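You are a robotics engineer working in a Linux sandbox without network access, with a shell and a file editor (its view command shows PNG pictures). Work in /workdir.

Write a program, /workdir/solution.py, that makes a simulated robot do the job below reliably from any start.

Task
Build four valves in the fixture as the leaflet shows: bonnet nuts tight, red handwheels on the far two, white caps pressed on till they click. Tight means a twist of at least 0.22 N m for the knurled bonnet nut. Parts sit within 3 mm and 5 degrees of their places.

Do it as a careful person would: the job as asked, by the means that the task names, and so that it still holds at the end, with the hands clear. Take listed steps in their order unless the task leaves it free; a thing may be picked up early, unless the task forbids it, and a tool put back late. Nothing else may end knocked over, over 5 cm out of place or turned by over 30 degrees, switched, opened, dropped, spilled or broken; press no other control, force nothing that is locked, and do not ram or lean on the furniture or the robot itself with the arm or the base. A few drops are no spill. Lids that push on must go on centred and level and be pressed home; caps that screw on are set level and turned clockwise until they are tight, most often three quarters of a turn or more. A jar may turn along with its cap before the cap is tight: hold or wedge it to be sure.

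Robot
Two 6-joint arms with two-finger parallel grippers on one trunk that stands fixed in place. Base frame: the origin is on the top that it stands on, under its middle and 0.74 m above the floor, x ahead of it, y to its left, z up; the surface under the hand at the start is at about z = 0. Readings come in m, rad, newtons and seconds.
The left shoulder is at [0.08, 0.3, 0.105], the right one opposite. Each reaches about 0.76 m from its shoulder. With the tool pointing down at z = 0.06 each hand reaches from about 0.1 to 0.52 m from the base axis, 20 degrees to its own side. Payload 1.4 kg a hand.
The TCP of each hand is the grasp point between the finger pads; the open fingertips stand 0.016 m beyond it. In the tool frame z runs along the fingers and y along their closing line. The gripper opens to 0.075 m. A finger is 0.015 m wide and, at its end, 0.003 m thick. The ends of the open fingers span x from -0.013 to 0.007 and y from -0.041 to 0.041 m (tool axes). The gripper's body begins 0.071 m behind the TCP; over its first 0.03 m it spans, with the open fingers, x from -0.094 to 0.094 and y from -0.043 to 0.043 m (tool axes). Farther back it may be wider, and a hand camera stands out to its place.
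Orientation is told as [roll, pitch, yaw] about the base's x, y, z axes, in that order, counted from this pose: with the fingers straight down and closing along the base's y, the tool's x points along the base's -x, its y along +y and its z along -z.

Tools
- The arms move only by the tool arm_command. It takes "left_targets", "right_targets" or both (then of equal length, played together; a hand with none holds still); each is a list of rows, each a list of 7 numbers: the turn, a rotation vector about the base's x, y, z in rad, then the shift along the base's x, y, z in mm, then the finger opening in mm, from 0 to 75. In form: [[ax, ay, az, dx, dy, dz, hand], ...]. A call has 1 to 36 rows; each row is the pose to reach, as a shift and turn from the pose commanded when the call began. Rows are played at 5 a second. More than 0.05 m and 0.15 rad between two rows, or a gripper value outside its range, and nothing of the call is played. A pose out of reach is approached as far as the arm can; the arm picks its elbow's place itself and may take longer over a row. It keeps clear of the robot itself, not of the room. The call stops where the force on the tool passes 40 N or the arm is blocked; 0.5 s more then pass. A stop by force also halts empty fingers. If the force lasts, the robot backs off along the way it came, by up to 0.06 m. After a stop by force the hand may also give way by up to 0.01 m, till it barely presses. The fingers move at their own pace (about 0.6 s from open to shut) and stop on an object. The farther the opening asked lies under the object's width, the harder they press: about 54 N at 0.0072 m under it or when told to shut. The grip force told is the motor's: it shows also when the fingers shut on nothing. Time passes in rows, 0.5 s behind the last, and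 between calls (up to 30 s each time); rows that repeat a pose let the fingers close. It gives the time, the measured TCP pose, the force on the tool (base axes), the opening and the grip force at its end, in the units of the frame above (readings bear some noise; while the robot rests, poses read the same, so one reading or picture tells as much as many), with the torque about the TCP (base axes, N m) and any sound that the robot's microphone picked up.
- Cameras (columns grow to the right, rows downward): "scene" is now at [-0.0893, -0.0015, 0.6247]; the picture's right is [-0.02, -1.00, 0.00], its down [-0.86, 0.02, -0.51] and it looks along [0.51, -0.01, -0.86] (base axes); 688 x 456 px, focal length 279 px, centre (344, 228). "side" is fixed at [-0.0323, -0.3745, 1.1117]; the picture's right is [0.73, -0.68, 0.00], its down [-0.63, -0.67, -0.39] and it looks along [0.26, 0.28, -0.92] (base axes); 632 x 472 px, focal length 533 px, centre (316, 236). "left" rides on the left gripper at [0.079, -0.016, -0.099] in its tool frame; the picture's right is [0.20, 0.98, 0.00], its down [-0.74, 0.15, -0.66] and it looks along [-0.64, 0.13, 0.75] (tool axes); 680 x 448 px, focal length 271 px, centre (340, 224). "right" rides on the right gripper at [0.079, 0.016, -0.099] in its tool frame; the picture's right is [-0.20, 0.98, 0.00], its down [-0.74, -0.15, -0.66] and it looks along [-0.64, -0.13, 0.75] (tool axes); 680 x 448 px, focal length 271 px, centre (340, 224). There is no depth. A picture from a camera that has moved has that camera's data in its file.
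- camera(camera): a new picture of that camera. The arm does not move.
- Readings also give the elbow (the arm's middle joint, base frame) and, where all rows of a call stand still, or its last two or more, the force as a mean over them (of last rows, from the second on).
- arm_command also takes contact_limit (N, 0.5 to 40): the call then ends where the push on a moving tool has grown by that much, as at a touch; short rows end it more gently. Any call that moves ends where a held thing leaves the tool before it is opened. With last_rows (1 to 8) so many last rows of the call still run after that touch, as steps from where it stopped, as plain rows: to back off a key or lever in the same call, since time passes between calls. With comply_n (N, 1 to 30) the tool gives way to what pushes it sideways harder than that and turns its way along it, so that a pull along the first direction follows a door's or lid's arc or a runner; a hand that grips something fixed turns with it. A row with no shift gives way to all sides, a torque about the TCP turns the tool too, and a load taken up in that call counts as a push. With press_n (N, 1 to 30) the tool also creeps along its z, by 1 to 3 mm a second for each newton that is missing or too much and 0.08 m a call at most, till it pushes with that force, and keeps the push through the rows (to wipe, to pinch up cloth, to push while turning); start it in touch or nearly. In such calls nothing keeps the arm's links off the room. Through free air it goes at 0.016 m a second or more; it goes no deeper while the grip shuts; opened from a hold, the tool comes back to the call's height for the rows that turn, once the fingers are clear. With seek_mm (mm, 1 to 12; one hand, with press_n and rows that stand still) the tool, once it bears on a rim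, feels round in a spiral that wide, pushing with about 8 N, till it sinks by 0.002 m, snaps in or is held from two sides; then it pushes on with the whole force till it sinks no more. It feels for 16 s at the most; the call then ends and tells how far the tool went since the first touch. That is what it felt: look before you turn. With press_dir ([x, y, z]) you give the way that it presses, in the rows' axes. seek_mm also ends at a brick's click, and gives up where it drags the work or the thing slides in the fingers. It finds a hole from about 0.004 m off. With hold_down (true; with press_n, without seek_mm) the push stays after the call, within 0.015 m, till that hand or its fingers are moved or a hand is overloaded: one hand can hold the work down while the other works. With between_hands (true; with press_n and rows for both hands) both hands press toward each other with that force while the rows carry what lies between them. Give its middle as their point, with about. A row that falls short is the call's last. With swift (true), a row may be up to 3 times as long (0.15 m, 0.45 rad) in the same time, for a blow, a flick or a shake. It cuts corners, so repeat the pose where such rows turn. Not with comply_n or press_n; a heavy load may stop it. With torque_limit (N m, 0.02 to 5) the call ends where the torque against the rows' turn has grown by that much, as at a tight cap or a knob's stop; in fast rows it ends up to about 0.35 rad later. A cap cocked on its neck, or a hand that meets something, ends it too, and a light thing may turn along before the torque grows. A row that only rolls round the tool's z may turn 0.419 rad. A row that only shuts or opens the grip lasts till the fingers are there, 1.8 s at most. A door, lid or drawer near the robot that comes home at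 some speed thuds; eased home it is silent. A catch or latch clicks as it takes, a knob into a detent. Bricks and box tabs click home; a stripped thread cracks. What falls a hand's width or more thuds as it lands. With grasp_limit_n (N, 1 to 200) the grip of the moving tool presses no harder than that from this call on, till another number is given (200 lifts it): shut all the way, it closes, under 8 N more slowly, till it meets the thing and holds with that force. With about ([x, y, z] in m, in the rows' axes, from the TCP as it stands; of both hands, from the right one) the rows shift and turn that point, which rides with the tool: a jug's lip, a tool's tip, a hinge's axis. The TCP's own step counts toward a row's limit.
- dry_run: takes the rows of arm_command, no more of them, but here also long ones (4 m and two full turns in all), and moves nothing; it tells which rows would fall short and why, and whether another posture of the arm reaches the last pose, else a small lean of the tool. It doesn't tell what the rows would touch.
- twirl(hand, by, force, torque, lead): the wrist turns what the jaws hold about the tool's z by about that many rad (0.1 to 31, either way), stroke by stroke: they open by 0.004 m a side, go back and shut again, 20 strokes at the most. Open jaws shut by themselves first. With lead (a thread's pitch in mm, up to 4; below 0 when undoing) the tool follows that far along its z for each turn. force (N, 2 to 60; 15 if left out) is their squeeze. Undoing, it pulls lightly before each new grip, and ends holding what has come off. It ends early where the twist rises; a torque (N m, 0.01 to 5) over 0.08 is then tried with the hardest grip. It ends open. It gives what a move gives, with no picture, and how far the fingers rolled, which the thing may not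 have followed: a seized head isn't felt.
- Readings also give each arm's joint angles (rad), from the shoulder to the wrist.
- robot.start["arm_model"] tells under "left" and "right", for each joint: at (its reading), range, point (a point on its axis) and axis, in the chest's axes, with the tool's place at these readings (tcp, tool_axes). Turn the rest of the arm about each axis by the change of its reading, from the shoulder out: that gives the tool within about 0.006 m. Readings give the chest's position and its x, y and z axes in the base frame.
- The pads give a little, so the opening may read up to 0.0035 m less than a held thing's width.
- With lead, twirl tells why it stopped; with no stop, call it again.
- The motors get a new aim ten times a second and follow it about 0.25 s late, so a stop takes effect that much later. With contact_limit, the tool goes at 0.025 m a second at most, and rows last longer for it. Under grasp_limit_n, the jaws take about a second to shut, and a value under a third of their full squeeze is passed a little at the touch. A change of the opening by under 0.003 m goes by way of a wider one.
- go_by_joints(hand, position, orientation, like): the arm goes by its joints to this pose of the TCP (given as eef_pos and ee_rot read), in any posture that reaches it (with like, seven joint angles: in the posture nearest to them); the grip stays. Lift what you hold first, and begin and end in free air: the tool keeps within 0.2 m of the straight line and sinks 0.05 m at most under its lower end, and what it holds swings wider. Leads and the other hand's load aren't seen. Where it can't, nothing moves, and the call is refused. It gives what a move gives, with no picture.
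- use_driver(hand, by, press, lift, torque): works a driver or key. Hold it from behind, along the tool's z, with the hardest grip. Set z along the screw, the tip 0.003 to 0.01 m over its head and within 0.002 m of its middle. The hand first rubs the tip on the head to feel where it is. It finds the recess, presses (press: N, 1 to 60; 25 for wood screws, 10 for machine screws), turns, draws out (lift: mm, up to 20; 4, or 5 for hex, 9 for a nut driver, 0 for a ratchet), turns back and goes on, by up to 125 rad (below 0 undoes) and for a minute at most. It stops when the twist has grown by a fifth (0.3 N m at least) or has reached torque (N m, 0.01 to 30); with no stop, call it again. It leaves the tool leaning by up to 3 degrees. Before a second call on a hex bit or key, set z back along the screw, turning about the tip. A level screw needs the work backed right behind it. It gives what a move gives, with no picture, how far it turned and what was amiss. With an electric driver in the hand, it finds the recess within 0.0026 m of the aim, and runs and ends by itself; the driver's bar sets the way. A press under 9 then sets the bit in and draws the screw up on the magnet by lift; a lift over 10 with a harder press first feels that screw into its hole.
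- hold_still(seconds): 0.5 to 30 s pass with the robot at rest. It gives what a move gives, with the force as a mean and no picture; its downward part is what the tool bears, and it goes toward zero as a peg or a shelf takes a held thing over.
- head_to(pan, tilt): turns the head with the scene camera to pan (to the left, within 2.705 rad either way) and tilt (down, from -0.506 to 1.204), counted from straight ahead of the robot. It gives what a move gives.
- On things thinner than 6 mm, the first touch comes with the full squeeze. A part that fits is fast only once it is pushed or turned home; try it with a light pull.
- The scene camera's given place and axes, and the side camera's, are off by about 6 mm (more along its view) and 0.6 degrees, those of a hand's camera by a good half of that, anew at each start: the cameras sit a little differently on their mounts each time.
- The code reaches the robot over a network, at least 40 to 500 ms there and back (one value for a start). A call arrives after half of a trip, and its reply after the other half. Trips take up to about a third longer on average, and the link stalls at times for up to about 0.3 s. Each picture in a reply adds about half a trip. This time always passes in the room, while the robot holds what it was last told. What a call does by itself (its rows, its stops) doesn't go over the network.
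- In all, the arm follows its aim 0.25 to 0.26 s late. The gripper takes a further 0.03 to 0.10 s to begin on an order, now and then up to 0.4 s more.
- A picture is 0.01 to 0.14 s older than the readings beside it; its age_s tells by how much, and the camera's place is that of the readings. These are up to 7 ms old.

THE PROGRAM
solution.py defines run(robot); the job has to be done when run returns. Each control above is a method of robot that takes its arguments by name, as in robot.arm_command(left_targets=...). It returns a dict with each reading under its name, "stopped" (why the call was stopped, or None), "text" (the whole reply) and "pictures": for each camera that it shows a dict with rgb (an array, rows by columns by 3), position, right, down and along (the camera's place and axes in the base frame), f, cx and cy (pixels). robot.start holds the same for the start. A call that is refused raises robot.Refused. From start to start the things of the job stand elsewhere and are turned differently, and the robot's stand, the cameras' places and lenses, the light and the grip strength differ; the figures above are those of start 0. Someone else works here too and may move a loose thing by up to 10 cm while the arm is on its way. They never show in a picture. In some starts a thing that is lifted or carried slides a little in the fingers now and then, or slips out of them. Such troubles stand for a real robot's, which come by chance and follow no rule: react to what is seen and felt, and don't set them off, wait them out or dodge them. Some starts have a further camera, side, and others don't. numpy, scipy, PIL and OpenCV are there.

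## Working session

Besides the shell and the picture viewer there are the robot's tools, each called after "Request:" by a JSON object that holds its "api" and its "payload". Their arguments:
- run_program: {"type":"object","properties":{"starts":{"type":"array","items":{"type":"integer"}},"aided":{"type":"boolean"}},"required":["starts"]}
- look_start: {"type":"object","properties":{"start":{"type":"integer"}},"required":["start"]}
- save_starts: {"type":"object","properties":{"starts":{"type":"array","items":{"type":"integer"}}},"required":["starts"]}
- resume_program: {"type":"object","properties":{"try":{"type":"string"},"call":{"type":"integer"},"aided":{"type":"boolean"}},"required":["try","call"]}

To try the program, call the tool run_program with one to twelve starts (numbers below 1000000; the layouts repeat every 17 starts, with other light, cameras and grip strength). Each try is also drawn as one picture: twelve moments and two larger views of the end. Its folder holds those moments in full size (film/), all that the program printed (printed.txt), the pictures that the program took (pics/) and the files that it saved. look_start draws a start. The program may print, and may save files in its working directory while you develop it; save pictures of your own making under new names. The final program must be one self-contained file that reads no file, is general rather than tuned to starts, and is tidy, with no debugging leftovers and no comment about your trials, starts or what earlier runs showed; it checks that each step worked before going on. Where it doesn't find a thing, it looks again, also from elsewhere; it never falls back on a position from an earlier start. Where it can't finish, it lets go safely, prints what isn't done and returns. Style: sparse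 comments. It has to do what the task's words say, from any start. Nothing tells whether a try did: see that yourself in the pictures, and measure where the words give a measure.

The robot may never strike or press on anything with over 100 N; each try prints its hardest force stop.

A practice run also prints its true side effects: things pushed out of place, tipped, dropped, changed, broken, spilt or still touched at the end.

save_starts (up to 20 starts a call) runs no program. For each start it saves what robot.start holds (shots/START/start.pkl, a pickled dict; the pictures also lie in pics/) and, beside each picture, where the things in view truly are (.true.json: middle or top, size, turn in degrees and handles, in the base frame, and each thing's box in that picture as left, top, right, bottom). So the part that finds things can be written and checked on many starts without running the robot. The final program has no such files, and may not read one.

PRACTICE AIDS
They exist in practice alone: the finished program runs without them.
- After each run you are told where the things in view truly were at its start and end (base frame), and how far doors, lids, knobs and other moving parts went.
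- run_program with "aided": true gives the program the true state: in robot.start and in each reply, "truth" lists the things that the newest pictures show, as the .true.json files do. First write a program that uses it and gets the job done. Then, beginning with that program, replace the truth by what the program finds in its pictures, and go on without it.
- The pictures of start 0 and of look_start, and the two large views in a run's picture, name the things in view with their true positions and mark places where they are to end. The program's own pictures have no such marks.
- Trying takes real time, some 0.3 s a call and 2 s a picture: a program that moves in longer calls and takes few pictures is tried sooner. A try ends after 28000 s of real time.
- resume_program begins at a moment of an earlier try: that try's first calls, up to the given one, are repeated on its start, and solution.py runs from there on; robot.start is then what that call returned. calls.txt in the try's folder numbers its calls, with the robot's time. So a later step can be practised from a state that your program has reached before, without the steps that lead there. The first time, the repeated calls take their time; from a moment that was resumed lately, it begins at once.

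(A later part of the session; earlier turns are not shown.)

```bash
cd /workdir; cat src/f_plan.py src/h_main.py
```

```text
# ---------------------------------------------------------------- choosing grasps and moves

PAD, PAD_END, FINGERTIP = np.array([[-0.002, 0, 0.008], [0.0005, 0, 0.012], [0, 0, 0.016]])
LEANS = turn(np.arange(-8, 11)[:, None] * np.pi / 32 * np.array([0, -1, 0]))
SEATS = {"body": 0.0266, "spindle": 0.0433, "nut": 0.063, "red wheel": 0.0832, "blue wheel": 0.0832, "cap": 0.0965}
ENTRIES = {"body": 0.013, "spindle": 0.0215, "nut": 0.010, "red wheel": 0.024, "blue wheel": 0.024, "cap": 0.011}
PATIENCE = 9
TIP = SEATS["spindle"] + SHAPES["spindle"].top


def seat_of(bench, kind, nest):
    return bench.fixture @ pose(p=[*NESTS[nest], SEATS[kind]])


def span(thing):
    return thing.shape.width + 0.018


def grip_point(thing, grip, approach):
    """Where the pads go for one of a part's grips, coming along the given directions."""
    axis, place, _ = grip
    if thing.upright:
        point = apply(thing.T, axis * place)
        return np.r_[point[:2], max(point[2], 0.013)]
    point = apply(thing.T, UP * 0.0075 if thing.shape.hollow else axis * place)
    return point + approach * max(0.0125 - point[2], 0) / approach[..., 2:]


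def grip_of(shape, hold):
    return min(shape.grips, key=lambda grip: np.linalg.norm(grip[0] * grip[1] - apply(hold, PAD)))


def hold_costs(arm, tools, width, rise, ignore, extra=0.0, limit=None):
    """What speaks against each tool pose; infinite where it, or the way up from it, is blocked or out of reach. With a limit,
    only so many of the likeliest are examined."""
    low, high = arm.posture(tools), arm.posture(lifted(tools, rise))
    reach, costs = np.minimum(slack(low), slack(high)), np.full(len(tools), np.inf)
    rough = extra + ((tools[:, 2, 0] + 0.19) / 0.25) ** 2 + low[:, 5] ** 2 / 8 + 0.04 / np.maximum(reach, 1e-4)
    balls = hand_balls(width, arm.mount[:, 3])
    height = (tools[:, 2, :3] @ balls[:, :3].T - balls[:, 3]).min(1) + tools[:, 2, 3]
    good = (reach > 0.025) & (np.abs(tools[:, 2, 1]) < 0.3) & (height > 0) & np.isfinite(rough)
    for q in arm.barred:
        good &= np.abs((low - q) * [2, 2, 2, 1, 1, 0.5]).max(1) > 0.15
    good = np.flatnonzero(good)[np.argsort(rough[good])[:limit]]
    if len(good):
        room, _, apart = arm.room(low[good], width, ignore)
        room = np.minimum(room, arm.room(high[good], width, ignore)[0])
        cost = rough[good] + 0.015 / np.maximum(room, 1e-4) + (np.maximum(0.045 - apart, 0) / 0.004) ** 2
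        costs[good] = np.where((room > 0.002) & (apart > 0.006), cost, np.inf)
    return costs


def fingers_free(shape, holds, width):
    """Whether, in each hold, nothing wider than the gripped place comes between the fingers."""
    x, y, z = np.einsum("npi,nij->jnp", shape.points - holds[:, None, :3, 3], holds[:, :3, :3])
    return ~((np.abs(y) > width / 2 + 0.002) & (z < 0.018) & (x < 0.009) & (x > 0.81 * z - 0.021)).any(1)


def grasps(arm, thing):
    """Ways to take a loose part, cheapest first: costs, and holds (tool poses in the part's frame)."""
    tools, extra = [], []
    cramped = gap(list(BASES.values()), thing.middle).min() < 0.13
    for (k, grip), pad in itertools.product(enumerate(thing.shape.grips[:1 if thing.upright else None]), [PAD, PAD_END][:1 + cramped]):
        axis = thing.T[:3, :3] @ grip[0]
        yaws = rot_z(heading(thing.T[:, 1])) @ YAWS if abs(axis[2]) > 0.93 else rot_z(heading(axis)) @ YAWS[::12]
        R = (yaws[:, None] @ LEANS @ DOWN).reshape(-1, 3, 3)
        tools.append(poses(R, grip_point(thing, grip, R[:, :, 2]) - R @ pad))
        cost = 0.1 * (1 - R[:, :, 1] @ arm.T[:3, 1]) + (R[:, :, 1] @ axis / 0.1) ** 2 + 5 * (k > 0) + 9 * (pad is PAD_END)
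        extra.append(np.where(thing.upright or fingers_free(thing.shape, inv(thing.T) @ tools[-1], grip[2]), cost, np.inf))
    tools = np.vstack(tools)
    costs = hold_costs(arm, tools, span(thing), 0.012, [thing], np.hstack(extra))
    order = np.argsort(costs)[:np.isfinite(costs).sum()]
    if thing.shape.round:
        order = order[np.sort(np.unique(np.round(thing.T[:3, 2] @ tools[order, :3, :3] / 0.07), axis=0, return_index=True)[1])]
    return costs[order], inv(thing.T) @ tools[order]


def into_nest(arm, thing, costs, holds, nest):
    """The cheapest move that brings a part into a nest: cost, hold, the part's final pose, nest."""
    ends = seat_of(arm.bench, thing.kind, nest) @ poses(YAWS if thing.shape.round else YAWS[:1], (0, 0, 0))
    tools = (ends @ holds[:, None]).reshape(-1, 4, 4)
    extra = np.where(np.abs(tools[:, 2, 0] + 0.2) < 0.27, np.repeat(costs, len(ends)) / 2, np.inf)
    total = 2 * hold_costs(arm, tools, span(thing) - 0.006, ENTRIES[thing.kind] + 0.005, [thing] + arm.bench.built[nest], extra)
    k = total.argmin()
    return total[k], holds[k // len(ends)], ends[k % len(ends)], nest


def stages(thing, hold):
    """Orientations in which a part may be let go, with their costs: upright or so nearly that it tips upright, a stage nearer
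    to that, or as it lies."""
    if thing.upright:
        return [(np.eye(3), 0)]
    shape, side = thing.shape, heading(hold[:, 2])
    sole = shape.points[shape.points[:, 2] < shape.foot + 0.0012]
    tipping = np.arctan2((sole @ rot_z(side))[:, 0].max(), shape.middle[2] - shape.foot)
    found = [(tipped(share * tipping, side), cost) for share, cost in ((0, 0), (0.25, 4), (0.5, 10), (0.65, 16), (0.8, 26))]
    if shape.hollow and tilt_of(thing.T) > 2:
        found += [(tipped(tilt, side), cost) for tilt, cost in ((1.57, 40), (1.68, 46))]
    return found + [(thing.T[:3, :3], 100)]


def free_spots(arm, thing, taker, count):
    """Places on the table, with their costs, that this arm and the one based at the taker reach easily."""
    spots = grid(0.56, 0.02) + [0.3, 0, 0.01]
    spots = spots[np.abs(spots[:, 0] - 0.28) < 0.21]
    room = arm.bench.distance(spots, [thing]) - thing.shape.radius
    costs = sum(((gap(spots, base) - 0.3) / 0.12) ** 2 for base in (taker, BASES[arm.side])) + 0.08 / np.maximum(room, 1e-4)
    costs += (np.maximum(np.abs(spots[:, 1]) - 0.3, 0) / 0.1) ** 2 + (np.maximum(0.12 - spots[:, 0], 0) / 0.02) ** 2
    costs[(room < 0.015) | (gap(spots, taker) > 0.46)] = np.inf
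    for _ in range(count):
        spot, cost = spots[costs.argmin()], costs.min()
        costs[gap(spots, spot) < 0.05] = np.inf
        if np.isfinite(cost):
            yield spot, cost


def righting_costs(arm, thing, spot):
    """For each of the yaws, the cost of taking a part that lies at the spot from its top end, as is needed to stand it up."""
    shape, leans = thing.shape, rot_y(0.72) @ YAWS[::12] @ DOWN
    R = rot_z(heading(thing.T[:, 2])) @ leans
    free = fingers_free(shape, inv(thing.T) @ poses(R, grip_point(thing, shape.grips[0], R[:, :, 2]) - R @ PAD), shape.width)
    R = (YAWS[:, None] @ leans).reshape(-1, 3, 3)
    costs = hold_costs(arm, poses(R, spot + UP * 0.003 - R @ PAD), span(thing), 0.012, [thing])
    costs = (costs.reshape(-1, 2) + 30 * ~free).min(1)
    return np.max([np.roll(costs, k) for k in (-1, 0, 1)], 0)


def relay(arm, thing, costs, holds, nest):
    """The cheapest move to a place on the table from which a part can be taken on toward the nest, as a list of one or none."""
    shape, goal, moves = thing.shape, seat_of(arm.bench, thing.kind, nest), []
    taker = min(BASES.values(), key=lambda base: gap(base, goal[:3, 3])) if thing.upright else BASES[arm.side]
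    ways = [(cost + extra, hold, R) for cost, hold in zip(costs[:120], holds) for R, extra in stages(thing, hold) if R[2] @ hold[:3, 2] < -0.45]
    if not ways:
        return []
    costs, holds, R = (np.repeat(column, len(YAWS), 0) for column in zip(*ways))
    R = np.tile(YAWS, (len(ways), 1, 1)) @ R
    ends = poses(R, np.c_[-(R @ shape.middle)[:, :2], np.repeat([-(shape.points @ way[2][2]).min() for way in ways], len(YAWS))])
    yaws, tops = (np.arctan2(R[:, 1, k], R[:, 0, k]) for k in (0, 2))
    for spot, cost in free_spots(arm, thing, taker, 5 if thing.upright else 14):
        easiest = heading(spot - taker) - heading(goal[:3, 3] - taker) + heading(goal[:, 0])
        onward = np.arccos(np.cos(yaws - easiest)) * (not shape.round)
        if not thing.upright:
            lying = np.minimum(righting_costs(arm, thing, spot), 60)[np.round(tops / np.radians(15)).astype(int)]
            onward = np.where(R[:, 2, 2] < 0.78, lying, onward)
        there = pose(p=spot * [1, 1, 0]) @ ends
        total = hold_costs(arm, there @ holds, span(thing), 0.012, [thing], costs + onward + cost, 400)
        k = total.argmin()
        if np.isfinite(total[k]):
            moves.append((20 + total[k] + 10 * gap(BASES[arm.side], arm.bench.fixture[:3, 3]), holds[k], there[k], None))
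    return sorted(moves, key=lambda move: move[0])[:1]


def plan_with(arm, thing, nests):
    """Moves, cheapest first: into each nest that the arm can serve, else to a better place on the table."""
    costs, holds = grasps(arm, thing)
    moves = [into_nest(arm, thing, costs, holds, nest) for nest in nests if len(holds) and thing.upright]
    return sorted((move for move in moves if np.isfinite(move[0])), key=lambda move: move[0]) or relay(arm, thing, costs, holds, nests[0])


def best_push(arm, thing):
    """A push with shut fingers that gets a part out of a cramped place: cost, first and last tool pose."""
    R = (YAWS[::2, None, None] @ LEANS[::3, None] @ turn(np.outer([-0.28, 0, 0.28], [1, 0, 0])) @ DOWN).reshape(-1, 3, 3)
    centre, pushes = apply(thing.T, UP * min(thing.shape.grip, 0.02)) * [1, 1, 0] + 0.007 * UP, [(np.inf, None, None)]
    for way in YAWS[::2, :, 0]:
        track = centre + np.outer([0.02, 0.04, 0.06], way)
        if arm.bench.distance(track, [thing]).min() > thing.shape.radius:
            back = ((apply(thing.T, thing.shape.points) - centre) @ way).min() - 0.014
            ends = [poses(R, centre + way * (back + length) - R @ FINGERTIP) for length in (0, 0.07)]
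            costs = sum(hold_costs(arm, tools, 0.0, 0.03, [thing]) for tools in ends)
            costs += ((gap([*BASES.values(), POST[0]], track[-1]).min() - 0.3) / 0.025) ** 2
            pushes.append((costs.min(), *(tools[costs.argmin()] for tools in ends)))
    return min(pushes, key=lambda push: push[0])


def choose(bench, kind, nests):
    """The arm and the part to go for next: one that goes straight into few nests comes first."""
    things = [thing for thing in bench.loose if thing.kind == kind and thing.failures < PATIENCE]
    things.sort(key=lambda thing: thing.failures / 4 - thing.merit)
    options = []
    for thing in things[:len(nests) + 2]:
        plans = [(plan_with(arm, thing, nests), arm) for arm in bench.arms]
        served = {move[3] for moves, _ in plans for move in moves} - {None}
        doubt = 15 * thing.failures + 40 * (things.index(thing) >= len(nests))
        options += [(moves[0][0] + 3 * len(served) + doubt + arm.parked(), arm, thing) for moves, arm in plans if moves]
    options = options or [(best_push(arm, thing)[0], arm, thing) for thing in things[:len(nests)] for arm in bench.arms]
    return min([(np.inf, None, None)] + options, key=lambda option: option[0])[1:]


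# ---------------------------------------------------------------- the job

STEPS = [(0, "body", range(4)), (1, "spindle", range(4)), (2, "nut", range(4)), (3, "red wheel", (0, 1)),
         (3, "blue wheel", (2, 3)), (4, "cap", range(4))]
NEST_NAMES = ["far left", "far right", "near left", "near right"]


def seated(arm, nest, height=None):
    """Draws the hand back and looks whether the top part of a nest sits in its place."""
    thing = arm.bench.built[nest][-1]
    for rise in (0.05, 0.015, 0.015):
        arm.rise(rise)
        thing.T, thing.merit = fit_mounted(arm, arm.look_at_fixture(), thing.kind, nest, (0.0007, 0.003), height)
        if thing.merit > 0.4 and abs(thing.T[2, 3] - (height or SEATS[thing.kind])) < 0.0035:
            return True
    return False


def mount(arm, end, nest):
    arm.clicked = False
    insert(arm, end, nest)
    if arm.held.kind == "cap":
        press_home(arm)
    thing = release(arm)
    thing.T, thing.fast = seat_of(arm.bench, thing.kind, nest), thing.kind != "nut"
    arm.bench.built[nest].append(thing)
    if not (seated(arm, nest) or (thing.kind == "cap" and arm.clicked)):
        arm.bench.loose.append(arm.bench.built[nest].pop())
        raise Trouble(f"the {thing.kind} does not sit right")
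    thing.failures = 0


def fetch(arm, thing, nests):
    """Takes a loose part into a nest, or a stage nearer to one."""
    def plan():
        moves = plan_with(arm, thing, nests)
        return (thing.T @ moves[0][1], *moves[0][1:]) if moves else (None,)

    if plan()[0] is None:
        dbg("PUSH")  # DEV
        thing.failures += 0.7
        return push_free(arm, thing)
    tool, hold, end, nest = approach(arm, thing, plan)
    dbg("plan", nest, end[:3, 3] * 1000, "lean", -tool[2, 0], -(end @ hold)[2, 0], "tilt", np.degrees(tilt_of(thing.T)), np.degrees(tilt_of(end)))  # DEV
    pick(arm, thing, hold)
    if nest is None:
        thing.failures += 0.5
        return set_down(arm, end)
    return mount(arm, end, nest)


def fasten(arm, nut, nests):
    screw_down(arm, nests[0])
    if not seated(arm, nests[0], TIGHT_NUT):
        nut.fast = False
        raise Trouble("the nut has not gone down")


def recover(arm):
    """Lifts the hand clear after a trouble, puts down what it holds and looks at the place again."""
    for _ in range(8):
        try:
            place = arm.T[:3, 3]
            arm.play([arm.q], None if arm.held else arm.width + 0.012 * (arm.opening < 0.005))
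            with contextlib.suppress(Trouble):
                arm.rise(max(0.135 - place[2], 0.01) if place[2] > 0.06 else 0.05)
            if not arm.held:
                return look_near(arm, place)
            moves = relay(arm, Thing(arm.held.kind, arm.T @ arm.held.T), [0], [inv(arm.held.T)], 0)
            return set_down(arm, moves[0][2] if moves else arm.held.origin)
        except Trouble as trouble:
            dbg("TROUBLE in recover", trouble)  # DEV
            print(f"{arm.side} arm: {trouble}")
    raise Trouble(f"the {arm.side} arm cannot free itself")


def search(bench, attempt):
    """Looks for parts with the head, then with each hand, from other places at each attempt."""
    for arm in bench.arms:
        arm.park()
    if attempt % 3 == 0:
        look_round(bench.arms[0].robot, bench)
    else:
        for arm in bench.arms:
            sweep(arm, *{1: (0.0, -1.3), 2: (0.6, 1.3), 4: (0.6, -1.3), 5: (0.3, 0.0)}[attempt])


def do_step(bench, level, kind, nests):
    searches = 0
    for arm in bench.arms:
        arm.barred.clear()
    for _ in range(60):
        checkpoint(bench)  # DEV
        for arm in bench.arms:
            arm.drift = np.eye(4)
        todo = [nest for nest in nests if not all(thing.fast for thing in bench.built[nest])]
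        if todo:
            arm = max(bench.arms, key=lambda arm: len(stroke_turns(arm, todo[0])) - 5 * arm.parked())
            work, thing = fasten, bench.built[todo[0]][-1]
        else:
            todo = [nest for nest in nests if len(bench.built[nest]) <= level]
            if not todo:
                return
            work, (arm, thing) = fetch, choose(bench, kind, todo)
        if thing.failures >= PATIENCE if thing else searches >= 6:
            break
        try:
            dbg(work.__name__.upper(), *((arm.side, kind, thing.middle * 1000) if thing else ("SEARCH", kind, [t.middle.round(3) for t in bench.loose if t.kind == kind])))  # DEV
            if thing:
                arm.other.park()
                work(arm, thing, todo)
            else:
                searches += 1
                search(bench, searches - 1)
        except Trouble as trouble:
            dbg("TROUBLE", trouble)  # DEV
            print(f"{trouble}; trying again")
            if thing:
                thing.failures += 1
            for arm in bench.arms:
                if not arm.parked():
                    recover(arm)
    raise Trouble(f"not every {kind} could be found and fitted")


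def report(bench):
    for level, kind, nests in STEPS:
        missing = [NEST_NAMES[nest] for nest in nests if not bench or sum(thing.fast for thing in bench.built[nest]) <= level]
        print(f"{kind}: " + ("NOT DONE at " + ", ".join(missing) if missing else "done"))


def run(robot):
    arms, bench = [Arm(robot, side) for side in BASES], None
    try:
        bench = open_bench(robot, arms)
        look_round(robot, bench)
        for arm in arms:
            calibrate(arm)
            sweep(arm)
        for step in STEPS:
            do_step(bench, *step)
    except (Trouble, robot.Refused) as trouble:
        dbg("GIVING UP", trouble)  # DEV
        print(f"giving up: {trouble}")
    for arm in arms if bench else ():
        with contextlib.suppress(Trouble, robot.Refused):
            if arm.held:
                recover(arm)
            arm.park()
    report(bench)
```

```bash
cd /workdir; cat src/g_job.py; cat build.py; cat solution.py; cat lib/dbg.py
```

```text
# ---------------------------------------------------------------- handling parts

HOVER, PITCH, TIGHT_NUT, TWIST = 0.095, 0.0015, 0.0567, 0.4


def confirm(arm, thing):
    """Looks whether a loose part is still there, and notes where exactly. A pose that fits two pictures is kept."""
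    before, view = Thing(thing.kind, thing.T), arm.look()
    place = thing.middle  # DEV
    seen = arm.bench.note(view, thing.middle)
    if thing in arm.bench.loose and not (thing in seen and thing.kind == before.kind and abs(thing.T[:, 2] @ before.T[:, 2]) > 0.95):
        T, share = sharpen(view, before.shape, before.T, view.free, 0.005)
        if share > max(0.6, sharpen(view, thing.shape, thing.T, view.free)[1] * (thing in seen)):
            thing.kind, thing.shape, thing.T, seen = before.kind, before.shape, T, [thing]
            thing.check_side(view, view.free)
    dbg("hover", before.kind, thing in seen, thing.kind, place * 1000, (thing.middle - place) * 1000, thing.merit, "tilt", np.degrees(tilt_of(thing.T)))  # DEV
    snap(view, seen, "hover")  # DEV
    return thing in seen and thing.kind == before.kind


def approach(arm, thing, plan):
    """Brings the hand over a loose part until its camera confirms it. The plan gives a tool pose and what else was
    chosen; its latest result is handed on."""
    looks = 0
    for _ in range(25):
        tool, *rest = plan()
        if tool is None:
            break
        before = arm.T
        with contextlib.suppress(NoWay):
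            arm.hover(tool, max(HOVER, thing.middle[2] + 0.05), span(thing), back=0.04 * (not thing.upright))
            if looks > 2 or (looks and gap(arm.T[:3, 3], before[:3, 3]) < 0.025):
                return tool, *rest
            looks += 1
            if not confirm(arm, thing):
                thing.merit, thing.failures = thing.merit - 0.3, thing.failures + 1
                raise Trouble("the part is not where it was seen")
    raise NoWay(f"no way to get at the {thing.kind}")


def push_free(arm, thing):
    first, last = approach(arm, thing, lambda: best_push(arm, thing)[1:])
    arm.grip(0.002)
    arm.line(lifted(first, 0.008))
    arm.settle(first, 0.002, FINGERTIP, 3)
    arm.line(pose(p=(last - first)[:3, 3]) @ arm.aimed(), 0.005)
    thing.T, thing.merit = pose(p=0.8 * (last - first)[:3, 3]) @ thing.T, 0.0
    arm.rise(0.07)
    look_near(arm, thing.middle)


def pick(arm, thing, hold):
    tool, lean = thing.T @ hold, 0.007 if abs(thing.T[2, 2]) > 0.93 else 0.03
    grip = axis, place, width = grip_of(thing.shape, hold)
    pad = apply(inv(tool), grip_point(thing, grip, tool[:3, 2]))
    arm.line(arm.above(tool, 0.012), 0.015)
    view = arm.look()
    T, share = sharpen(view, thing.shape, thing.T, view.free, 0.003, lean)
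    dbg("close look", (T - thing.T)[:3, 3] * 1000, apply(T, thing.shape.points)[:, 2].min() * 1000, share)  # DEV
    snap(view, [Thing(thing.kind, T)], "close")  # DEV
    if share > 0.35:
        thing.T = T
    elif thing.upright:
        raise Trouble(f"the {thing.kind} is not between the fingers")
    if (thing.kind == "body" or (share > 0.5 and not thing.sure)) and thing.check_side(view, view.free):
        raise Trouble(f"the {thing.kind} faces another way")
    thing.T = arm.bench.grounded(view, thing)
    tool[:3, 3] += grip_point(thing, grip, tool[:3, 2]) - apply(tool, pad)
    arm.line(pose(p=tool[:3, 3] - arm.T[:3, 3]) @ arm.aimed())
    arm.settle(tool, 0.0015, PAD, 3)
    arm.grip(0)
    dbg("grip", arm.width * 1000, (arm.T - tool)[:3, 3] * 1000, arm.q)  # DEV
    if not 0.92 * width - 0.0012 < arm.width < 1.1 * width + 0.002:
        raise Trouble(f"the fingers did not close on the {thing.kind}")
    view = arm.look()
    across, point, axis = arm.T[:3, 1], apply(thing.T, axis * place), thing.T[:3, :3] @ axis
    thing.T = moved(thing.T, np.r_[np.cross(across, axis) * (across @ axis), -across * apply(inv(arm.T), point)[1]], point)
    T, share = sharpen(view, thing.shape, thing.T, view.free, 0.0015, lean)
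    dbg("held", (T - thing.T)[:3, 3] * 1000, apply(T, thing.shape.points)[:, 2].min() * 1000, tilt_of(T), share)  # DEV
    if share > 0.4:
        thing.T = arm.bench.grounded(view, Thing(thing.kind, T))
    snap(view, [thing], "held")  # DEV
    arm.bench.loose.remove(thing)
    thing.origin, thing.T, arm.held = thing.T, inv(arm.T) @ thing.T, thing
    arm.rise(0.03)


def check_hold(arm, view):
    """Follows the held part if it has slid in the fingers. A cap shows too little of itself to tell a swing."""
    thing, T, axes = arm.held, arm.T @ arm.held.T, arm.T[:3, :3]
    firm = refit(view, thing.shape, T, [0.005, 0.01, 0.01, 0.0005, 0.0004, 0.0005], view.free, axes)
    swings, spread = ((0,), 0.01) if thing.kind == "cap" else ((0, -0.12, 0.12, -0.25, 0.25), 0.06)
    slid = max((refit(view, thing.shape, moved(T, np.r_[swing * axes[:, 1], 0, 0, 0], apply(arm.T, PAD)),
                      [0.01, spread, 0.03, 0.002, 0.0004, 0.004], view.free, axes) for swing in swings), key=lambda fit: fit[1])
    T, share, _ = slid if slid[1] > max(0.55, firm[1] + 0.2) else firm
    dbg("hold", firm[1], slid[1], "SLID" * (T is slid[0]), (inv(arm.T) @ T - thing.T)[:3, 3] * 1000, turn_of((inv(arm.T) @ T @ inv(thing.T))[:3, :3]))  # DEV
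    snap(view, [Thing(thing.kind, T)] + arm.bench.mounted(), "hold")  # DEV
    thing.T = inv(arm.T) @ T
    return share


def holding(arm, end):
    """The tool pose that gives the held part this pose."""
    return end @ inv(arm.held.T)


def release(arm):
    thing, arm.held = arm.held, None
    thing.T = arm.T @ thing.T
    arm.play([arm.q], thing.shape.width + 0.012)
    return thing


def set_down(arm, end):
    thing = arm.held
    arm.hover(holding(arm, end), HOVER)
    view, middle = arm.look(), apply(end, thing.shape.middle)
    check_hold(arm, view)
    arm.bench.note(view, middle)
    if arm.bench.distance(middle[None])[0] < thing.shape.radius + 0.005:
        raise NoWay("the place is taken")
    tool = holding(arm, end)
    arm.line(lifted(tool, 0.006), 0.012)
    sink(arm, tool[2, 3] - 0.006, 0.005, 0.005)
    arm.bench.loose.append(release(arm))
    R = turn(unit(np.cross(end[:3, 2], UP)) * tilt_of(end) * (end[2, 2] > 0.78)) @ end[:3, :3]
    thing.T, thing.eye, thing.sure = thing.shape.resting(R, thing.middle), thing.middle + UP, abs(R[2, 2]) < 0.5
    arm.rise(0.045)


def sink(arm, level, push, air):
    """Lowers the held part to a level, or until it stands still with the command leading it by the push. Past the air gap the
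    command slants so that the force stays upright. Gives the tool's pose before the last step."""
    lag, give = np.clip(arm.T[2, 3] - arm.aimed()[2, 3], -0.012, 0.002), arm.yielding(arm.held.middle)[1]
    slant = np.clip(-0.7 * give / give[2], -0.5, 0.5) * [1, 1, 0]
    for k, lead in enumerate([push - air, air] + [0] * 10):
        before, start = arm.T, arm.aimed()
        path = between(start, lifted(start, before[2, 3] - lag - push - start[2, 3]), 2)
        arm.follow([path[0], pose(p=slant * lead) @ path[1]])
        dbg("sink", (arm.T[2, 3] - level) * 1000, (arm.T - before)[:3, 3] * 1000, arm.reply[arm.side + "_ft_force"], slant)  # DEV
        if not level < arm.T[2, 3] < before[2, 3] - 0.0012:
            break
    return before if k else arm.T


def fit_mounted(arm, view, kind, nest, play, height=None):
    """The pose of a part in a nest, with the share of its edges that fit; play is its spread sideways and up."""
    seat = lifted(seat_of(arm.bench, kind, nest), (height or SEATS[kind]) - SEATS[kind])
    before = [thing for stack in arm.bench.built for thing in stack
              if gap(thing.middle, view.T[:3, 3]) < gap(seat[:3, 3], view.T[:3, 3]) - 0.02]
    hulls = [hull for thing in before for hull in thing.hulls()]
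    free = view.without(hulls + arm.load_hulls(), 2)

    def edges(eye):
        rows = SHAPES[kind].edges(eye)
        for thing in arm.bench.built[nest]:
            if thing.kind != kind:
                T = inv(thing.T) @ seat
                rows = rows[~thing.shape.hides(apply(T, rows[:, :3]), apply(T, eye))]
        return rows

    spread = np.array([0.005, 0.005, 0.02, play[0], play[0], play[1]])
    start, _ = best_shift(view, edges, seat, grid(1.5, 0.5, np.diag(spread[3:])), free)
    T, share, count = fit_edges(view, edges, seat, spread, free, start, reaches=(3, 2, 1.5, 1.5))
    dbg("mounted", kind, nest, (T - seat)[:3, 3] * 1000, tilt_of(T), share, count)  # DEV
    snap(view, [Thing(kind, T)], "mounted")  # DEV
    return T, share * min(1, count / 20)


def align(arm, tool, foot, tolerance):
    """Nudges the held part's foot to where the tool pose has it; the height matters less."""
    for _ in range(4):
        miss = apply(tool, foot) - apply(arm.T, foot)
        if np.linalg.norm(miss * [1, 1, 0.2]) < tolerance:
            return
        arm.follow([pose(p=0.85 * miss) @ arm.aimed()])


def insert(arm, end, nest):
    """Lowers the held part into or onto its seat. Where it meets a rim instead, it tries the likeliest place left."""
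    thing, entry = arm.held, ENTRIES[arm.held.kind]
    over = max(entry, TIP - SEATS["nut"] if thing.kind == "nut" else 0)
    arm.hover(holding(arm, end), holding(arm, end)[2, 3] + over + 0.014, leeway=0)
    view = arm.look_at_fixture()
    if check_hold(arm, view) < 0.25:
        raise Trouble(f"the {thing.kind} has turned in the fingers")
    for below in arm.bench.built[nest][1::2] or arm.bench.built[nest]:
        guide, share = fit_mounted(arm, view, below.kind, nest, (0.001, 0.0002))
        if share > 0.45:
            end = pose(end[:3, :3], [*apply(guide, UP * below.shape.grip)[:2], end[2, 3]])
            break
    if over > entry:
        high = arm.true_poses([arm.raised(arm.posture(holding(arm, end)), holding(arm, end)[2, 3] + over - 0.008, 0)])[0][0]
        arm.line(high)
        align(arm, high, thing.T[:3, 3], 0.0015)
    tool, foot = holding(arm, end), thing.T[:3, 3]
    arm.line(pose(p=(arm.aimed() - arm.T)[:3, 3] * [1, 1, 0]) @ lifted(tool, entry + 0.004), 0.006)
    offsets, swerve = grid(0.005, 0.00025), np.zeros(3)
    chance = (1 + (gap(offsets @ rot_z(heading(tool[:, 0])) / [0.0017, 0.0013, 1], (0, 0))) ** 2) ** -2
    for k in range(30):
        aim = offsets[cv2.GaussianBlur(chance.reshape(41, 41), (0, 0), 2).argmax()]
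        align(arm, pose(p=aim - swerve) @ lifted(tool, entry + 0.003), foot, 0.0007)
        above, start = arm.aimed(), apply(arm.T, foot)
        dbg("aligned", k, aim * 1000, (start - end[:3, 3]) * 1000)  # DEV
        touch = apply(sink(arm, tool[2, 3] - 0.008, 0.008, 0.004), foot)
        dbg("sunk", (apply(arm.T, foot) - end[:3, 3]) * 1000, (touch - end[:3, 3]) * 1000)  # DEV
        if apply(arm.T, foot)[2] - end[2, 3] < (0.008 if thing.kind == "body" else 0.005):
            return
        chance *= 1 - 0.9 * np.exp(-(gap(offsets, touch - end[:3, 3]) / (0.0009 if thing.kind == "nut" else 0.0016)) ** 4)
        swerve += ((touch - start) * [1, 1, 0] - swerve) / min(k + 2, 4)
        arm.line(lifted(above, 0.001), 0.005)
    raise Trouble(f"the {thing.kind} does not go into its seat")


def press_home(arm):
    """Pushes the held cap straight down, harder each time, until it clicks."""
    foot, start = arm.held.T[:3, 3], inverse(arm.side, arm.aim)
    place = apply(arm.T, foot)
    for force in (3, 6, 10, 14, 18):
        if not arm.clicked and gap(apply(arm.T, foot), place) < 0.003:
            arm.play([start - arm.yielding(foot)[0] * force * share for share in (0.8, 1)])
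            dbg("press", force, (apply(arm.T, foot) - place) * 1000, arm.clicked)  # DEV
    if not arm.clicked:
        raise Trouble("the cap does not click")


def stroke_turns(arm, nest):
    """Tool orientations of the longest clockwise stroke about a nest's axis."""
    centre, best = seat_of(arm.bench, "nut", nest)[:3, 3] + UP * 0.006, []
    yaws = turn((heading(centre - BASES[arm.side]) - np.arange(-16, 17) * 0.14)[:, None] * UP)
    for lean in (0.1, 0.05, 0.15, 0, 0.2, 0.25, 0.3, 0.35, 0.4, 0.45, 0.5):
        R = yaws @ rot_y(-lean) @ DOWN
        good = np.isfinite(hold_costs(arm, poses(R, centre - R @ PAD), 0.05, 0.008, arm.bench.built[nest]))
        for run in np.split(np.arange(len(R)), np.flatnonzero(~good)):
            best = R[run[1:]] if len(run) - 1 > 1.1 * len(best) else best
    return best


def twist(arm):
    return arm.reply[arm.side + "_torque"][2]


def regrip(arm, stroke, index, lags):
    """Swings the open fingers round a nut to one pose of the stroke and shuts them there."""
    here = (stroke[:, :3, 1] @ arm.T[:3, 1]).argmax()
    way = np.linspace(here, index, abs(here - index) + 1).astype(int)
    arm.follow(pose(p=-np.mean(lags, 0)) @ stroke[way], 0.05)
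    lags.append((arm.T - arm.aimed())[:3, 3])
    arm.settle(stroke[index], 0.0013, PAD, 2)
    arm.grip(0)
    if abs(arm.width - SHAPES["nut"].width) > 0.004:
        raise Trouble("the fingers did not close on the nut")


def tighten(arm, centre, idle):
    """Turns the gripped nut on slowly; tells whether the twist, less that of free turning, reached its mark."""
    start = lifted(arm.aimed(), -0.008)
    for angle in np.arange(1, 11) * 0.05:
        arm.follow([moved(start, np.r_[0, 0, -angle, 0, 0, 0], centre)] * 2)
        dbg("tighten", angle, twist(arm), idle, (apply(arm.T, PAD) - centre) * 1000, arm.q[5])  # DEV
        if twist(arm) - idle > TWIST:
            return True
    return False


def screw_down(arm, nest):
    """Turns a nut stroke by stroke until the twist rises, then takes a fresh grip and tightens it."""
    nut, R = arm.bench.built[nest][-1], stroke_turns(arm, nest)
    if len(R) < 6:
        raise Trouble("no room to turn the nut")
    centre, middle = nut.T[:3, 3] + UP * 0.0095, len(R) // 2 - 2
    start = pose(R[middle], centre - R[middle] @ PAD)
    arm.hover(start, TIP + 0.02, 0.05, 0)
    arm.look_at_fixture()
    arm.line(start)
    lags, idle, turned, free = [(arm.T - arm.aimed())[:3, 3]], [], 0.0, True
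    if nut.failures:
        # It may have started cocked: back it off first.
        stroke = poses(R, centre - R @ PAD)
        regrip(arm, stroke, len(R) - 1, lags)
        arm.follow(pose(p=-np.mean(lags, 0)) @ stroke[::-1])
        arm.play([arm.q], 0.05)
    while not nut.fast:
        if turned > 60:
            raise Trouble("the nut does not get tight")
        stroke = poses(R, centre - R @ PAD)
        regrip(arm, stroke, 0 if free else middle, lags)
        start = arm.T
        if free:
            free = arm.follow(pose(p=-np.mean(lags, 0) - UP * 0.005) @ stroke, torque_limit=0.15)
            idle += [twist(arm)] * free
        else:
            nut.fast, free = tighten(arm, centre, np.median(idle or [0.2])), True
        angle = (heading(start[:, 1]) - heading(arm.T[:, 1]) + 0.5) % (2 * np.pi) - 0.5
        nut.T[2, 3] = max(TIGHT_NUT, nut.T[2, 3] - angle * PITCH / 2 / np.pi)
        turned, centre = turned + max(angle, 1), nut.T[:3, 3] + UP * 0.0095
        dbg("stroke", len(R), turned, free, arm.width * 1000, (apply(arm.T, PAD) - centre) * 1000, twist(arm))  # DEV
        arm.play([arm.q], 0.05)
import glob,sys
src=''.join(open(f).read() for f in sorted(glob.glob('/workdir/src/*.py')))
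open('/workdir/lib/core.py','w').write(src)
if 'final' in sys.argv:
    open('/workdir/solution.py','w').write(''.join(l for l in src.splitlines(True) if not l.rstrip().endswith('# DEV')))
import os; os.environ['OPENBLAS_NUM_THREADS']='1'
import sys; sys.path.insert(0,'/workdir/lib')
from dbg import *
import core
@guarded
def run(robot):
    core.run(Log(robot))
import pickle,time,sys,os,traceback
import numpy as np, cv2
np.set_printoptions(precision=3,suppress=True,linewidth=170)
S={'log':None}
def fmt(a):
    if isinstance(a,(float,np.floating)): return f'{a:.2f}'
    if isinstance(a,(list,tuple)) and a and isinstance(a[0],float): a=np.array(a)
    if isinstance(a,np.ndarray): return '['+' '.join(f'{x:.2f}' if abs(a).max()<3.2 else f'{x:.1f}' for x in a.ravel())+']'
    return str(a)
def dbg(*a):
    line=' '.join(fmt(x) for x in a)
    if S['log'] is None:
        if S.get('echo'): print(line)
        return
    with open('trace.txt','a') as f: f.write(f"{S['log'].n} {line}\n")
def snap(view,things,tag):
    if S['log'] is None: return
    with open('snaps.pkl','ab') as f: pickle.dump((S['log'].n,tag,view.T,[(t.kind,t.T) for t in things]),f)
def checkpoint(bench):
    if S['log'] is None: return
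    with open('states.pkl','ab') as f: pickle.dump((S['log'].n,pickle.dumps(bench)),f)
class Log:
    def __init__(s,robot,n=0):
        s._r=robot; s.start=robot.start; s.Refused=robot.Refused; s.n=n; S['log']=s
        s._f=open('log.pkl','wb')
        for k in range(n): pickle.dump(None,s._f)
        pickle.dump(('start',{},robot.start),s._f)
    def __getattr__(s,name):
        if name.startswith('__'): raise AttributeError(name)
        def call(**kw):
            s.n+=1
            if s.n>S.get('cap',1400): raise Done('call cap')
            o=getattr(s._r,name)(**kw)
            extra=[l for l in o['text'].split('\n') if not l.startswith(('left_','right_','chest','head','clock','stops so','left joints','right joints','taken'))]
            if extra: dbg('   >>',name,extra)
            pickle.dump((name,kw,{**o,'pictures':{c:{**p,'rgb':cv2.imencode('.png',np.ascontiguousarray(p['rgb']))[1]} for c,p in o.get('pictures',{}).items()}}),s._f); s._f.flush()
            return o
        return call
    def __reduce__(s): return (type(None),())
def records(path):
    out=[]
    with open(path,'rb') as f:
        while True:
            try: out.append(pickle.load(f))
            except (EOFError,pickle.UnpicklingError): return out
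class Pic(dict):
    def __getitem__(s,k):
        v=dict.__getitem__(s,k)
        return cv2.imdecode(v,1) if k=='rgb' and v.ndim<3 else v
def load(run):
    L=records(f'/workdir/runs/{run}/log.pkl')
    for r in L:
        if r: r[2]['pictures']={c:Pic(p) for c,p in r[2].get('pictures',{}).items()}
    return L
def state(run,n,robot=None):
    b=pickle.loads([s for k,s in records(f'/workdir/runs/{run}/states.pkl') if k<=n][-1])
    for a in b.arms: a.robot=robot
    return b
class Done(Exception): pass
class Replay:
    class Refused(Exception): pass
    def __init__(s,L,n=0): s.L=L; s.n=n; s.start=next(r for r in L if r)[2]
    def __getattr__(s,name):
        if name.startswith('__'): raise AttributeError(name)
        def call(**kw):
            s.n+=1
            if s.n>=len(s.L) or s.L[s.n][0]!=name: raise Done(f'{s.n} {name}')
            return s.L[s.n][2]
        return call
    def __reduce__(s): return (type(None),())
def guarded(f):
    def run(robot):
        try: f(robot)
        except Exception as e:
            dbg(traceback.format_exc()); print('EXC',repr(e))
    return run
def truth_near(reply,p,r=0.035):
    return [(t['name'].split()[-1],t['centre'][:2],t['foot_top_z'],t['yaw'],t['tilt']) for t in reply.get('truth') or [] if np.hypot(t['centre'][0]-p[0],t['centre'][1]-p[1])<r]
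```

```bash
cd /workdir; cat tmp/ed.py; echo ------; cat tmp/x4.py; echo ------; cat tmp/x6.py; echo ------; cat tmp/p5.py; echo -----; cat tmp/rv.py; echo ----; cat tmp/calls.py; ls runs | tail -30; cat tmp/tr.sh
```

```text
def edit(p,*pairs):
    p='/workdir/src/'+p; s=open(p).read()
    for pair in pairs:
        if len(pair)==2:
            old,new=pair; assert s.count(old)==1,(p,s.count(old),old); s=s.replace(old,new)
        else:
            a,b,new=pair; assert s.count(a)==1,(p,s.count(a),a); i=s.index(a); j=s.index(b,i) if b else len(s); s=s[:i]+new+s[j:]
    open(p,'w').write(s)
------
from rv import *
b=state('017_start5',902); t=[t for t in b.loose if t.kind=='cap'][0]
for arm in b.arms:
    arm.barred=[]
    c,h=grasps(arm,t); T=t.T@h; q=arm.posture(T); r=arm.room(q,span(t),[t])
    print(arm.side)
    for k in range(len(c)): print('%.1f'%c[k],'lean %.0f'%np.degrees(np.arcsin(-T[k,2,0])),'room %.3f apart %.3f'%(r[0][k],r[2][k]),q[k].round(2))
------
from rv import *
b=state('017_start5',902); t=[t for t in b.loose if t.kind=='cap'][0]
for arm in b.arms:
    arm.barred=[]
    m=plan_with(arm,t,[k for k in range(4) if len(b.built[k])<5])
    if not m: print(arm.side,'none',best_push(arm,t)[0]); continue
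    tool=t.T@m[0][1]; print(arm.side,m[0][0],m[0][3],m[0][2][:3,3])
    arm.width=span(t)
    def travel(goal,opening,then):
        Q=np.linspace(goal,then,6); print(np.array(arm.room(Q,span(t),[t])), arm.true_poses([goal])[0][0][:3,3]); arm.q=goal
    arm.travel=travel
    arm.hover(tool,HOVER,span(t))
    Q=arm.posture(between(arm.T,arm.above(tool,0.012),6)); print(np.array(arm.room(Q,span(t),[t])))
------
import os; os.environ['OPENBLAS_NUM_THREADS']='1'
import sys; sys.path[:0]=['/workdir/lib','/workdir']
from dbg import *
from core import *
rng=np.random.default_rng(int(sys.argv[1]))
for st in sys.argv[2:]:
  for kind,falls,n in eval(os.environ['K']) if 'K' in os.environ else (('body',[(46,0),(82,0),(122,135),(122,-135)],85),('spindle',[(78,0),(78,0),(103,0)],220),('nut',[(180,0)]*2,340),('blue wheel',[(180,0)],600),('cap',[(90,0),(180,0)],700)):
    for f in falls:
        b=state('015_start'+st,n); sh=SHAPES[kind]
        for a in b.arms: a.barred=[]
        while True:
            p=np.array([rng.uniform(0.08,0.48),rng.uniform(-0.45,0.45),0.01])
            t=Thing(kind,sh.resting(rot_z(rng.uniform(0,7))@tipped(*np.radians(f)),p))
            if b.distance(apply(t.T,sh.points)).min()>0.003 and 0.15<min(gap(p,x) for x in BASES.values())<0.45: break
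        b.loose.append(t); out=[]; t0=time.time()
        for k in range(7):
            P=[(m[0],a.side,m) for a in b.arms for m in plan_with(a,t,[2])[:1]]
            if not P:
                c,f1,f2=min((best_push(a,t) for a in b.arms),key=lambda p:p[0])
                if f1 is None: out.append('STUCK'); break
                out.append('push'); t.T=pose(p=0.8*(f2-f1)[:3,3])@t.T; continue
            c,s,(_,hold,end,nest)=min(P,key=lambda p:p[0])
            out.append(f"{s[0]}{c:.0f}:{np.degrees(np.arcsin(-(t.T@hold)[2,0])):.0f}/{np.degrees(np.arcsin(-(end@hold)[2,0])):.0f}>{np.degrees(tilt_of(end)):.0f}")
            if nest is not None: break
            R=turn(unit(np.cross(end[:3,2],UP))*tilt_of(end)*(end[2,2]>0.78))@end[:3,:3]; t.T=sh.resting(R,apply(end,sh.middle))
        print(st,kind,f[0],p[:2].round(2),*out,'%.1fs'%(time.time()-t0),flush=True)
-----
# helpers: view(run,n) -> bench, arm, view as at call n
import os; os.environ['OPENBLAS_NUM_THREADS']='1'
import sys; sys.path[:0]=['/workdir/lib','/workdir']
from dbg import *
import core
from core import *
from viz import draw
from mont import mont
_C={}
def data(run):
    if run not in _C:
        _C.clear(); _C[run]=(load(run),records(f'/workdir/runs/{run}/snaps.pkl'),records(f'/workdir/runs/{run}/states.pkl'))
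    return _C[run]
def view_at(run,n):
    L,R,St=data(run); b=pickle.loads([s for k,s in St if k<n][-1] if St[0][0]<n else St[0][1])
    for a in b.arms:
        a.read(next(L[k][2] for k in range(n,-1,-1) if 'left_eef_pos' in L[k][2]))
    cam=L[n][1]['camera']; v=View(L[n][2]['pictures'][cam])
    if cam=='scene': return b,None,v
    a=b.arms[cam=='right']
    v.T=a.mount; v.free=v.without(hand_hulls(a.width),2); v.T=a.T@a.mount
    for k,tag,T,things in R:
        if k==n: a.drift=T@inv(v.T)@a.drift; v.T=T; break
    return b,a,v
----
from rv import *
run,a,z=sys.argv[1],int(sys.argv[2]),int(sys.argv[3])
L,R,St=data(run); b=state(run,a)
for n in range(a,z+1):
    name,kw,o=L[n]
    if name!='arm_command': print(n,name); continue
    side='left' if 'left_targets' in kw else 'right'; arm=b.arms[side=='right']; arm.read(o)
    rows=np.array(kw[side+'_targets'])
    print(n,side[0],len(rows),fmt(rows[-1]),'T',fmt(arm.T[:3,3]*1000),'F',o[side+'_ft_force'],'w %.1f'%(arm.width*1000),'q',fmt(arm.q),'room',fmt(np.ravel(arm.room([arm.q],arm.width,b.loose))*1000))
017_start15
017_start17
017_start18
017_start3
017_start4
017_start5
017_start6
017_start8
018_start0
018_start1
018_start2
018_start3
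018_start4
018_start5
018_start6
018_start7
018_start8
018_start9
019_start19
019_start22
019_start24
019_start26
019_start28
019_start33
019_start34
019_start35
019_start37
019_start38
019_start44
019_start5
#!/bin/bash
# tr.sh run a b
awk -v a=$2 -v b=$3 '$1>=a && $1<=b' /workdir/runs/$1/trace.txt | grep -v '>> dry_run \[.All' | cut -c1-${4:-220}
```

```bash
cd /workdir; for r in $(ls -d runs/019* | grep -E "_(5|22)$|start(5|22)"); do echo == $r; grep -E "FETCH|FASTEN|PUSH|SLID|TROUBLE|GIVING UP|SEARCH|plan|>>" $r/trace.txt | awk '/cap/{f=1} f' | cut -c1-220 | head -70; done
```

```text
== runs/019_start22
1129 FETCH left cap [530.2 234.9 7.4]
1133 plan 2 [271.1 107.6 96.5] lean 0.20 0.19 tilt 0.06 0.00
1146    >> arm_command ['heard: snap']
1149 FETCH left cap [480.2 69.4 7.2]
1152 plan 0 [367.1 107.0 96.5] lean 0.20 0.19 tilt 0.05 0.00
1166    >> arm_command ['heard: snap']
1169 FETCH left cap [439.0 113.5 7.4]
1173 plan 3 [270.4 -2.4 96.5] lean 0.20 0.19 tilt 0.10 0.00
1187    >> arm_command ['heard: snap']
1191 FETCH left cap [107.9 249.8 7.0]
1192    >> dry_run ['every row is in reach']
1195    >> dry_run ['every row is in reach']
1196 plan None [120.0 120.0 0.0] lean -0.71 -0.71 tilt 0.05 0.00
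1203    >> arm_command ['stopped in row 1 (left hand): the force on the tool passed its limit at 40 N (the readings are from after the stop); the commanded pose is now the measured one']
1203 TROUBLE the fingers did not close on the cap
1206    >> dry_run ['every row is in reach']
1210 FETCH left cap [107.6 249.8 7.3]
1211    >> dry_run ['every row is in reach']
1213 TROUBLE the part is not where it was seen
1216    >> dry_run ['every row is in reach']
1220 FETCH left cap [107.6 249.8 7.3]
1221    >> dry_run ['every row is in reach']
1223 TROUBLE the part is not where it was seen
1226    >> dry_run ['every row is in reach']
1230 FETCH left cap [-32.5 602.9 7.2]
1231    >> dry_run ['every row is in reach']
1233 TROUBLE the part is not where it was seen
1239 FETCH left cap [-32.5 602.9 7.2]
1240    >> dry_run ['every row is in reach']
1242 TROUBLE the part is not where it was seen
1249 FETCH left cap [-32.5 602.9 7.2]
1250    >> dry_run ['every row is in reach']
1252 TROUBLE the part is not where it was seen
1258 FETCH left cap [-32.5 602.9 7.2]
1259    >> dry_run ['every row is in reach']
1261 TROUBLE the part is not where it was seen
1267 FETCH left cap [107.6 249.8 7.3]
1268    >> dry_run ['every row is in reach']
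1270 TROUBLE the part is not where it was seen
1273    >> dry_run ['every row is in reach']
1277 FETCH left cap [-35.2 602.1 7.2]
1280 TROUBLE the part is not where it was seen
1286 FETCH left cap [107.6 249.8 7.3]
1287    >> dry_run ['every row is in reach']
1289 TROUBLE the part is not where it was seen
1292    >> dry_run ['every row is in reach']
1296 FETCH SEARCH cap [array([0.108, 0.25 , 0.007]), array([-0.037,  0.605,  0.007])]
1303 FETCH SEARCH cap [array([0.108, 0.25 , 0.007]), array([-0.037,  0.605,  0.007])]
1331 FETCH left cap [72.0 620.4 7.2]
1332    >> dry_run ['every row is in reach']
1334 TROUBLE the part is not where it was seen
1341 FETCH left cap [72.0 620.4 7.2]
1342    >> dry_run ['every row is in reach']
1344 TROUBLE the part is not where it was seen
1351 FETCH left cap [72.0 620.4 7.2]
1352    >> dry_run ['every row is in reach']
1354 TROUBLE the part is not where it was seen
1360 FETCH left cap [72.0 620.4 7.2]
1361    >> dry_run ['every row is in reach']
1363 TROUBLE the part is not where it was seen
1369 FETCH left cap [72.0 620.4 7.2]
1370    >> dry_run ['every row is in reach']
1372 TROUBLE the part is not where it was seen
1378 FETCH SEARCH cap [array([0.108, 0.25 , 0.007]), array([-0.037,  0.605,  0.007]), array([0.072, 0.62 , 0.007])]
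== runs/019_start5
689 FETCH left cap [539.6 241.6 7.6]
693 plan 2 [280.8 113.0 96.5] lean 0.20 0.19 tilt 0.07 0.00
695 TROUBLE the cap is not between the fingers
701 FETCH left cap [471.9 175.7 7.4]
704 plan 2 [280.8 113.0 96.5] lean 0.20 0.19 tilt 0.07 0.00
716    >> arm_command ['heard: snap']
720 FETCH left cap [489.5 74.2 7.6]
723 plan 0 [376.8 113.2 96.5] lean 0.20 0.19 tilt 0.05 0.00
738    >> arm_command ['heard: snap']
741 FETCH left cap [447.7 118.4 7.7]
744 plan 3 [281.0 3.0 96.5] lean 0.20 0.19 tilt 0.07 0.00
759    >> arm_command ['heard: snap']
764 FETCH left cap [539.5 240.2 8.0]
766 TROUBLE the part is not where it was seen
773 FETCH left cap [115.3 253.1 7.1]
774    >> dry_run ['every row is in reach']
777    >> dry_run ['every row is in reach']
778 plan None [280.0 240.0 0.0] lean -0.71 -0.71 tilt 0.04 0.00
785    >> arm_command ['stopped in row 1 (left hand): the force on the tool passed its limit at 40 N (the readings are from after the stop); the commanded pose is now the measured one']
785 TROUBLE the fingers did not close on the cap
787    >> arm_command ["left hand out of reach, approached as far as the arm can: row 1 (row 1: the arm would meet the robot's body; short by 0.012 m and 0.017 rad)"]
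788    >> arm_command ["left hand out of reach, approached as far as the arm can: row 1 (row 1: the arm would meet the robot's body; short by 0.005 m and 0.0 rad)"]
789    >> dry_run ["left hand would fall short: row 1, 2, 3 (row 1: the arm would meet the robot's body; short by 0.017 m and 0.052 rad; another posture of the arm reaches the last pose)"]
790    >> dry_run ['every row is in reach']
794 FETCH left cap [539.5 240.2 8.0]
796 TROUBLE the part is not where it was seen
802 FETCH left cap [539.5 240.2 8.0]
804 TROUBLE the part is not where it was seen
810 FETCH left cap [104.0 247.3 7.2]
811    >> dry_run ["left hand would fall short: row 18 (row 18: the arm would meet the robot's body; short by 0.021 m and 0.07 rad; no clear posture reaches the last pose from here)"]
812    >> dry_run ["left hand would fall short: row 18 (row 18: the arm would meet the robot's body; short by 0.024 m and 0.07 rad; no clear posture reaches the last pose from here)"]
813    >> dry_run ["left hand would fall short: row 18, 19 (row 18: the arm would meet the robot's body; short by 0.004 m and 0.0 rad; no clear posture reaches the last pose from here)"]
814    >> dry_run ["left hand would fall short: row 18, 19 (row 18: the arm would meet the robot's body; short by 0.016 m and 0.0 rad; no clear posture reaches the last pose from here)"]
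815    >> dry_run ["left hand would fall short: row 14, 15, 16, 17, 18 (row 14: the arm would meet the robot's body; short by 0.004 m and 0.017 rad; no clear posture reaches the last pose from here)"]
816    >> dry_run ["left hand would fall short: row 13, 14, 15, 16, 17, 18 (row 13: the arm would meet the robot's body; short by 0.007 m and 0.035 rad; no clear posture reaches the last pose from here)"]
816 TROUBLE no way to get at the cap
823 FETCH left cap [539.5 240.2 8.0]
825 TROUBLE the part is not where it was seen
831 FETCH left cap [104.0 247.3 7.2]
831 PUSH
832    >> dry_run ["left hand would fall short: row 17, 18 (row 17: the arm would meet the robot's body; short by 0.013 m and 0.017 rad; no clear posture reaches the last pose from here)"]
833    >> dry_run ["left hand would fall short: row 16, 17, 18, 19, 20, 21 (row 16: the arm would meet the robot's body; short by 0.006 m and 0.035 rad; no clear posture reaches the last pose from here)"]
833 TROUBLE no way to get at the cap
839 FETCH SEARCH cap [array([0.104, 0.247, 0.007]), array([0.539, 0.24 , 0.008])]
846 FETCH SEARCH cap [array([0.104, 0.247, 0.007]), array([0.539, 0.24 , 0.008])]
872 FETCH SEARCH cap [array([0.104, 0.248, 0.007]), array([0.539, 0.24 , 0.008])]
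902 FETCH SEARCH cap [array([0.104, 0.248, 0.007]), array([0.539, 0.24 , 0.008])]
908 FETCH SEARCH cap [array([0.104, 0.248, 0.007]), array([0.539, 0.24 , 0.008])]
939 FETCH SEARCH cap [array([0.104, 0.248, 0.007]), array([0.539, 0.24 , 0.008])]
972 GIVING UP not every cap could be found and fitted
```

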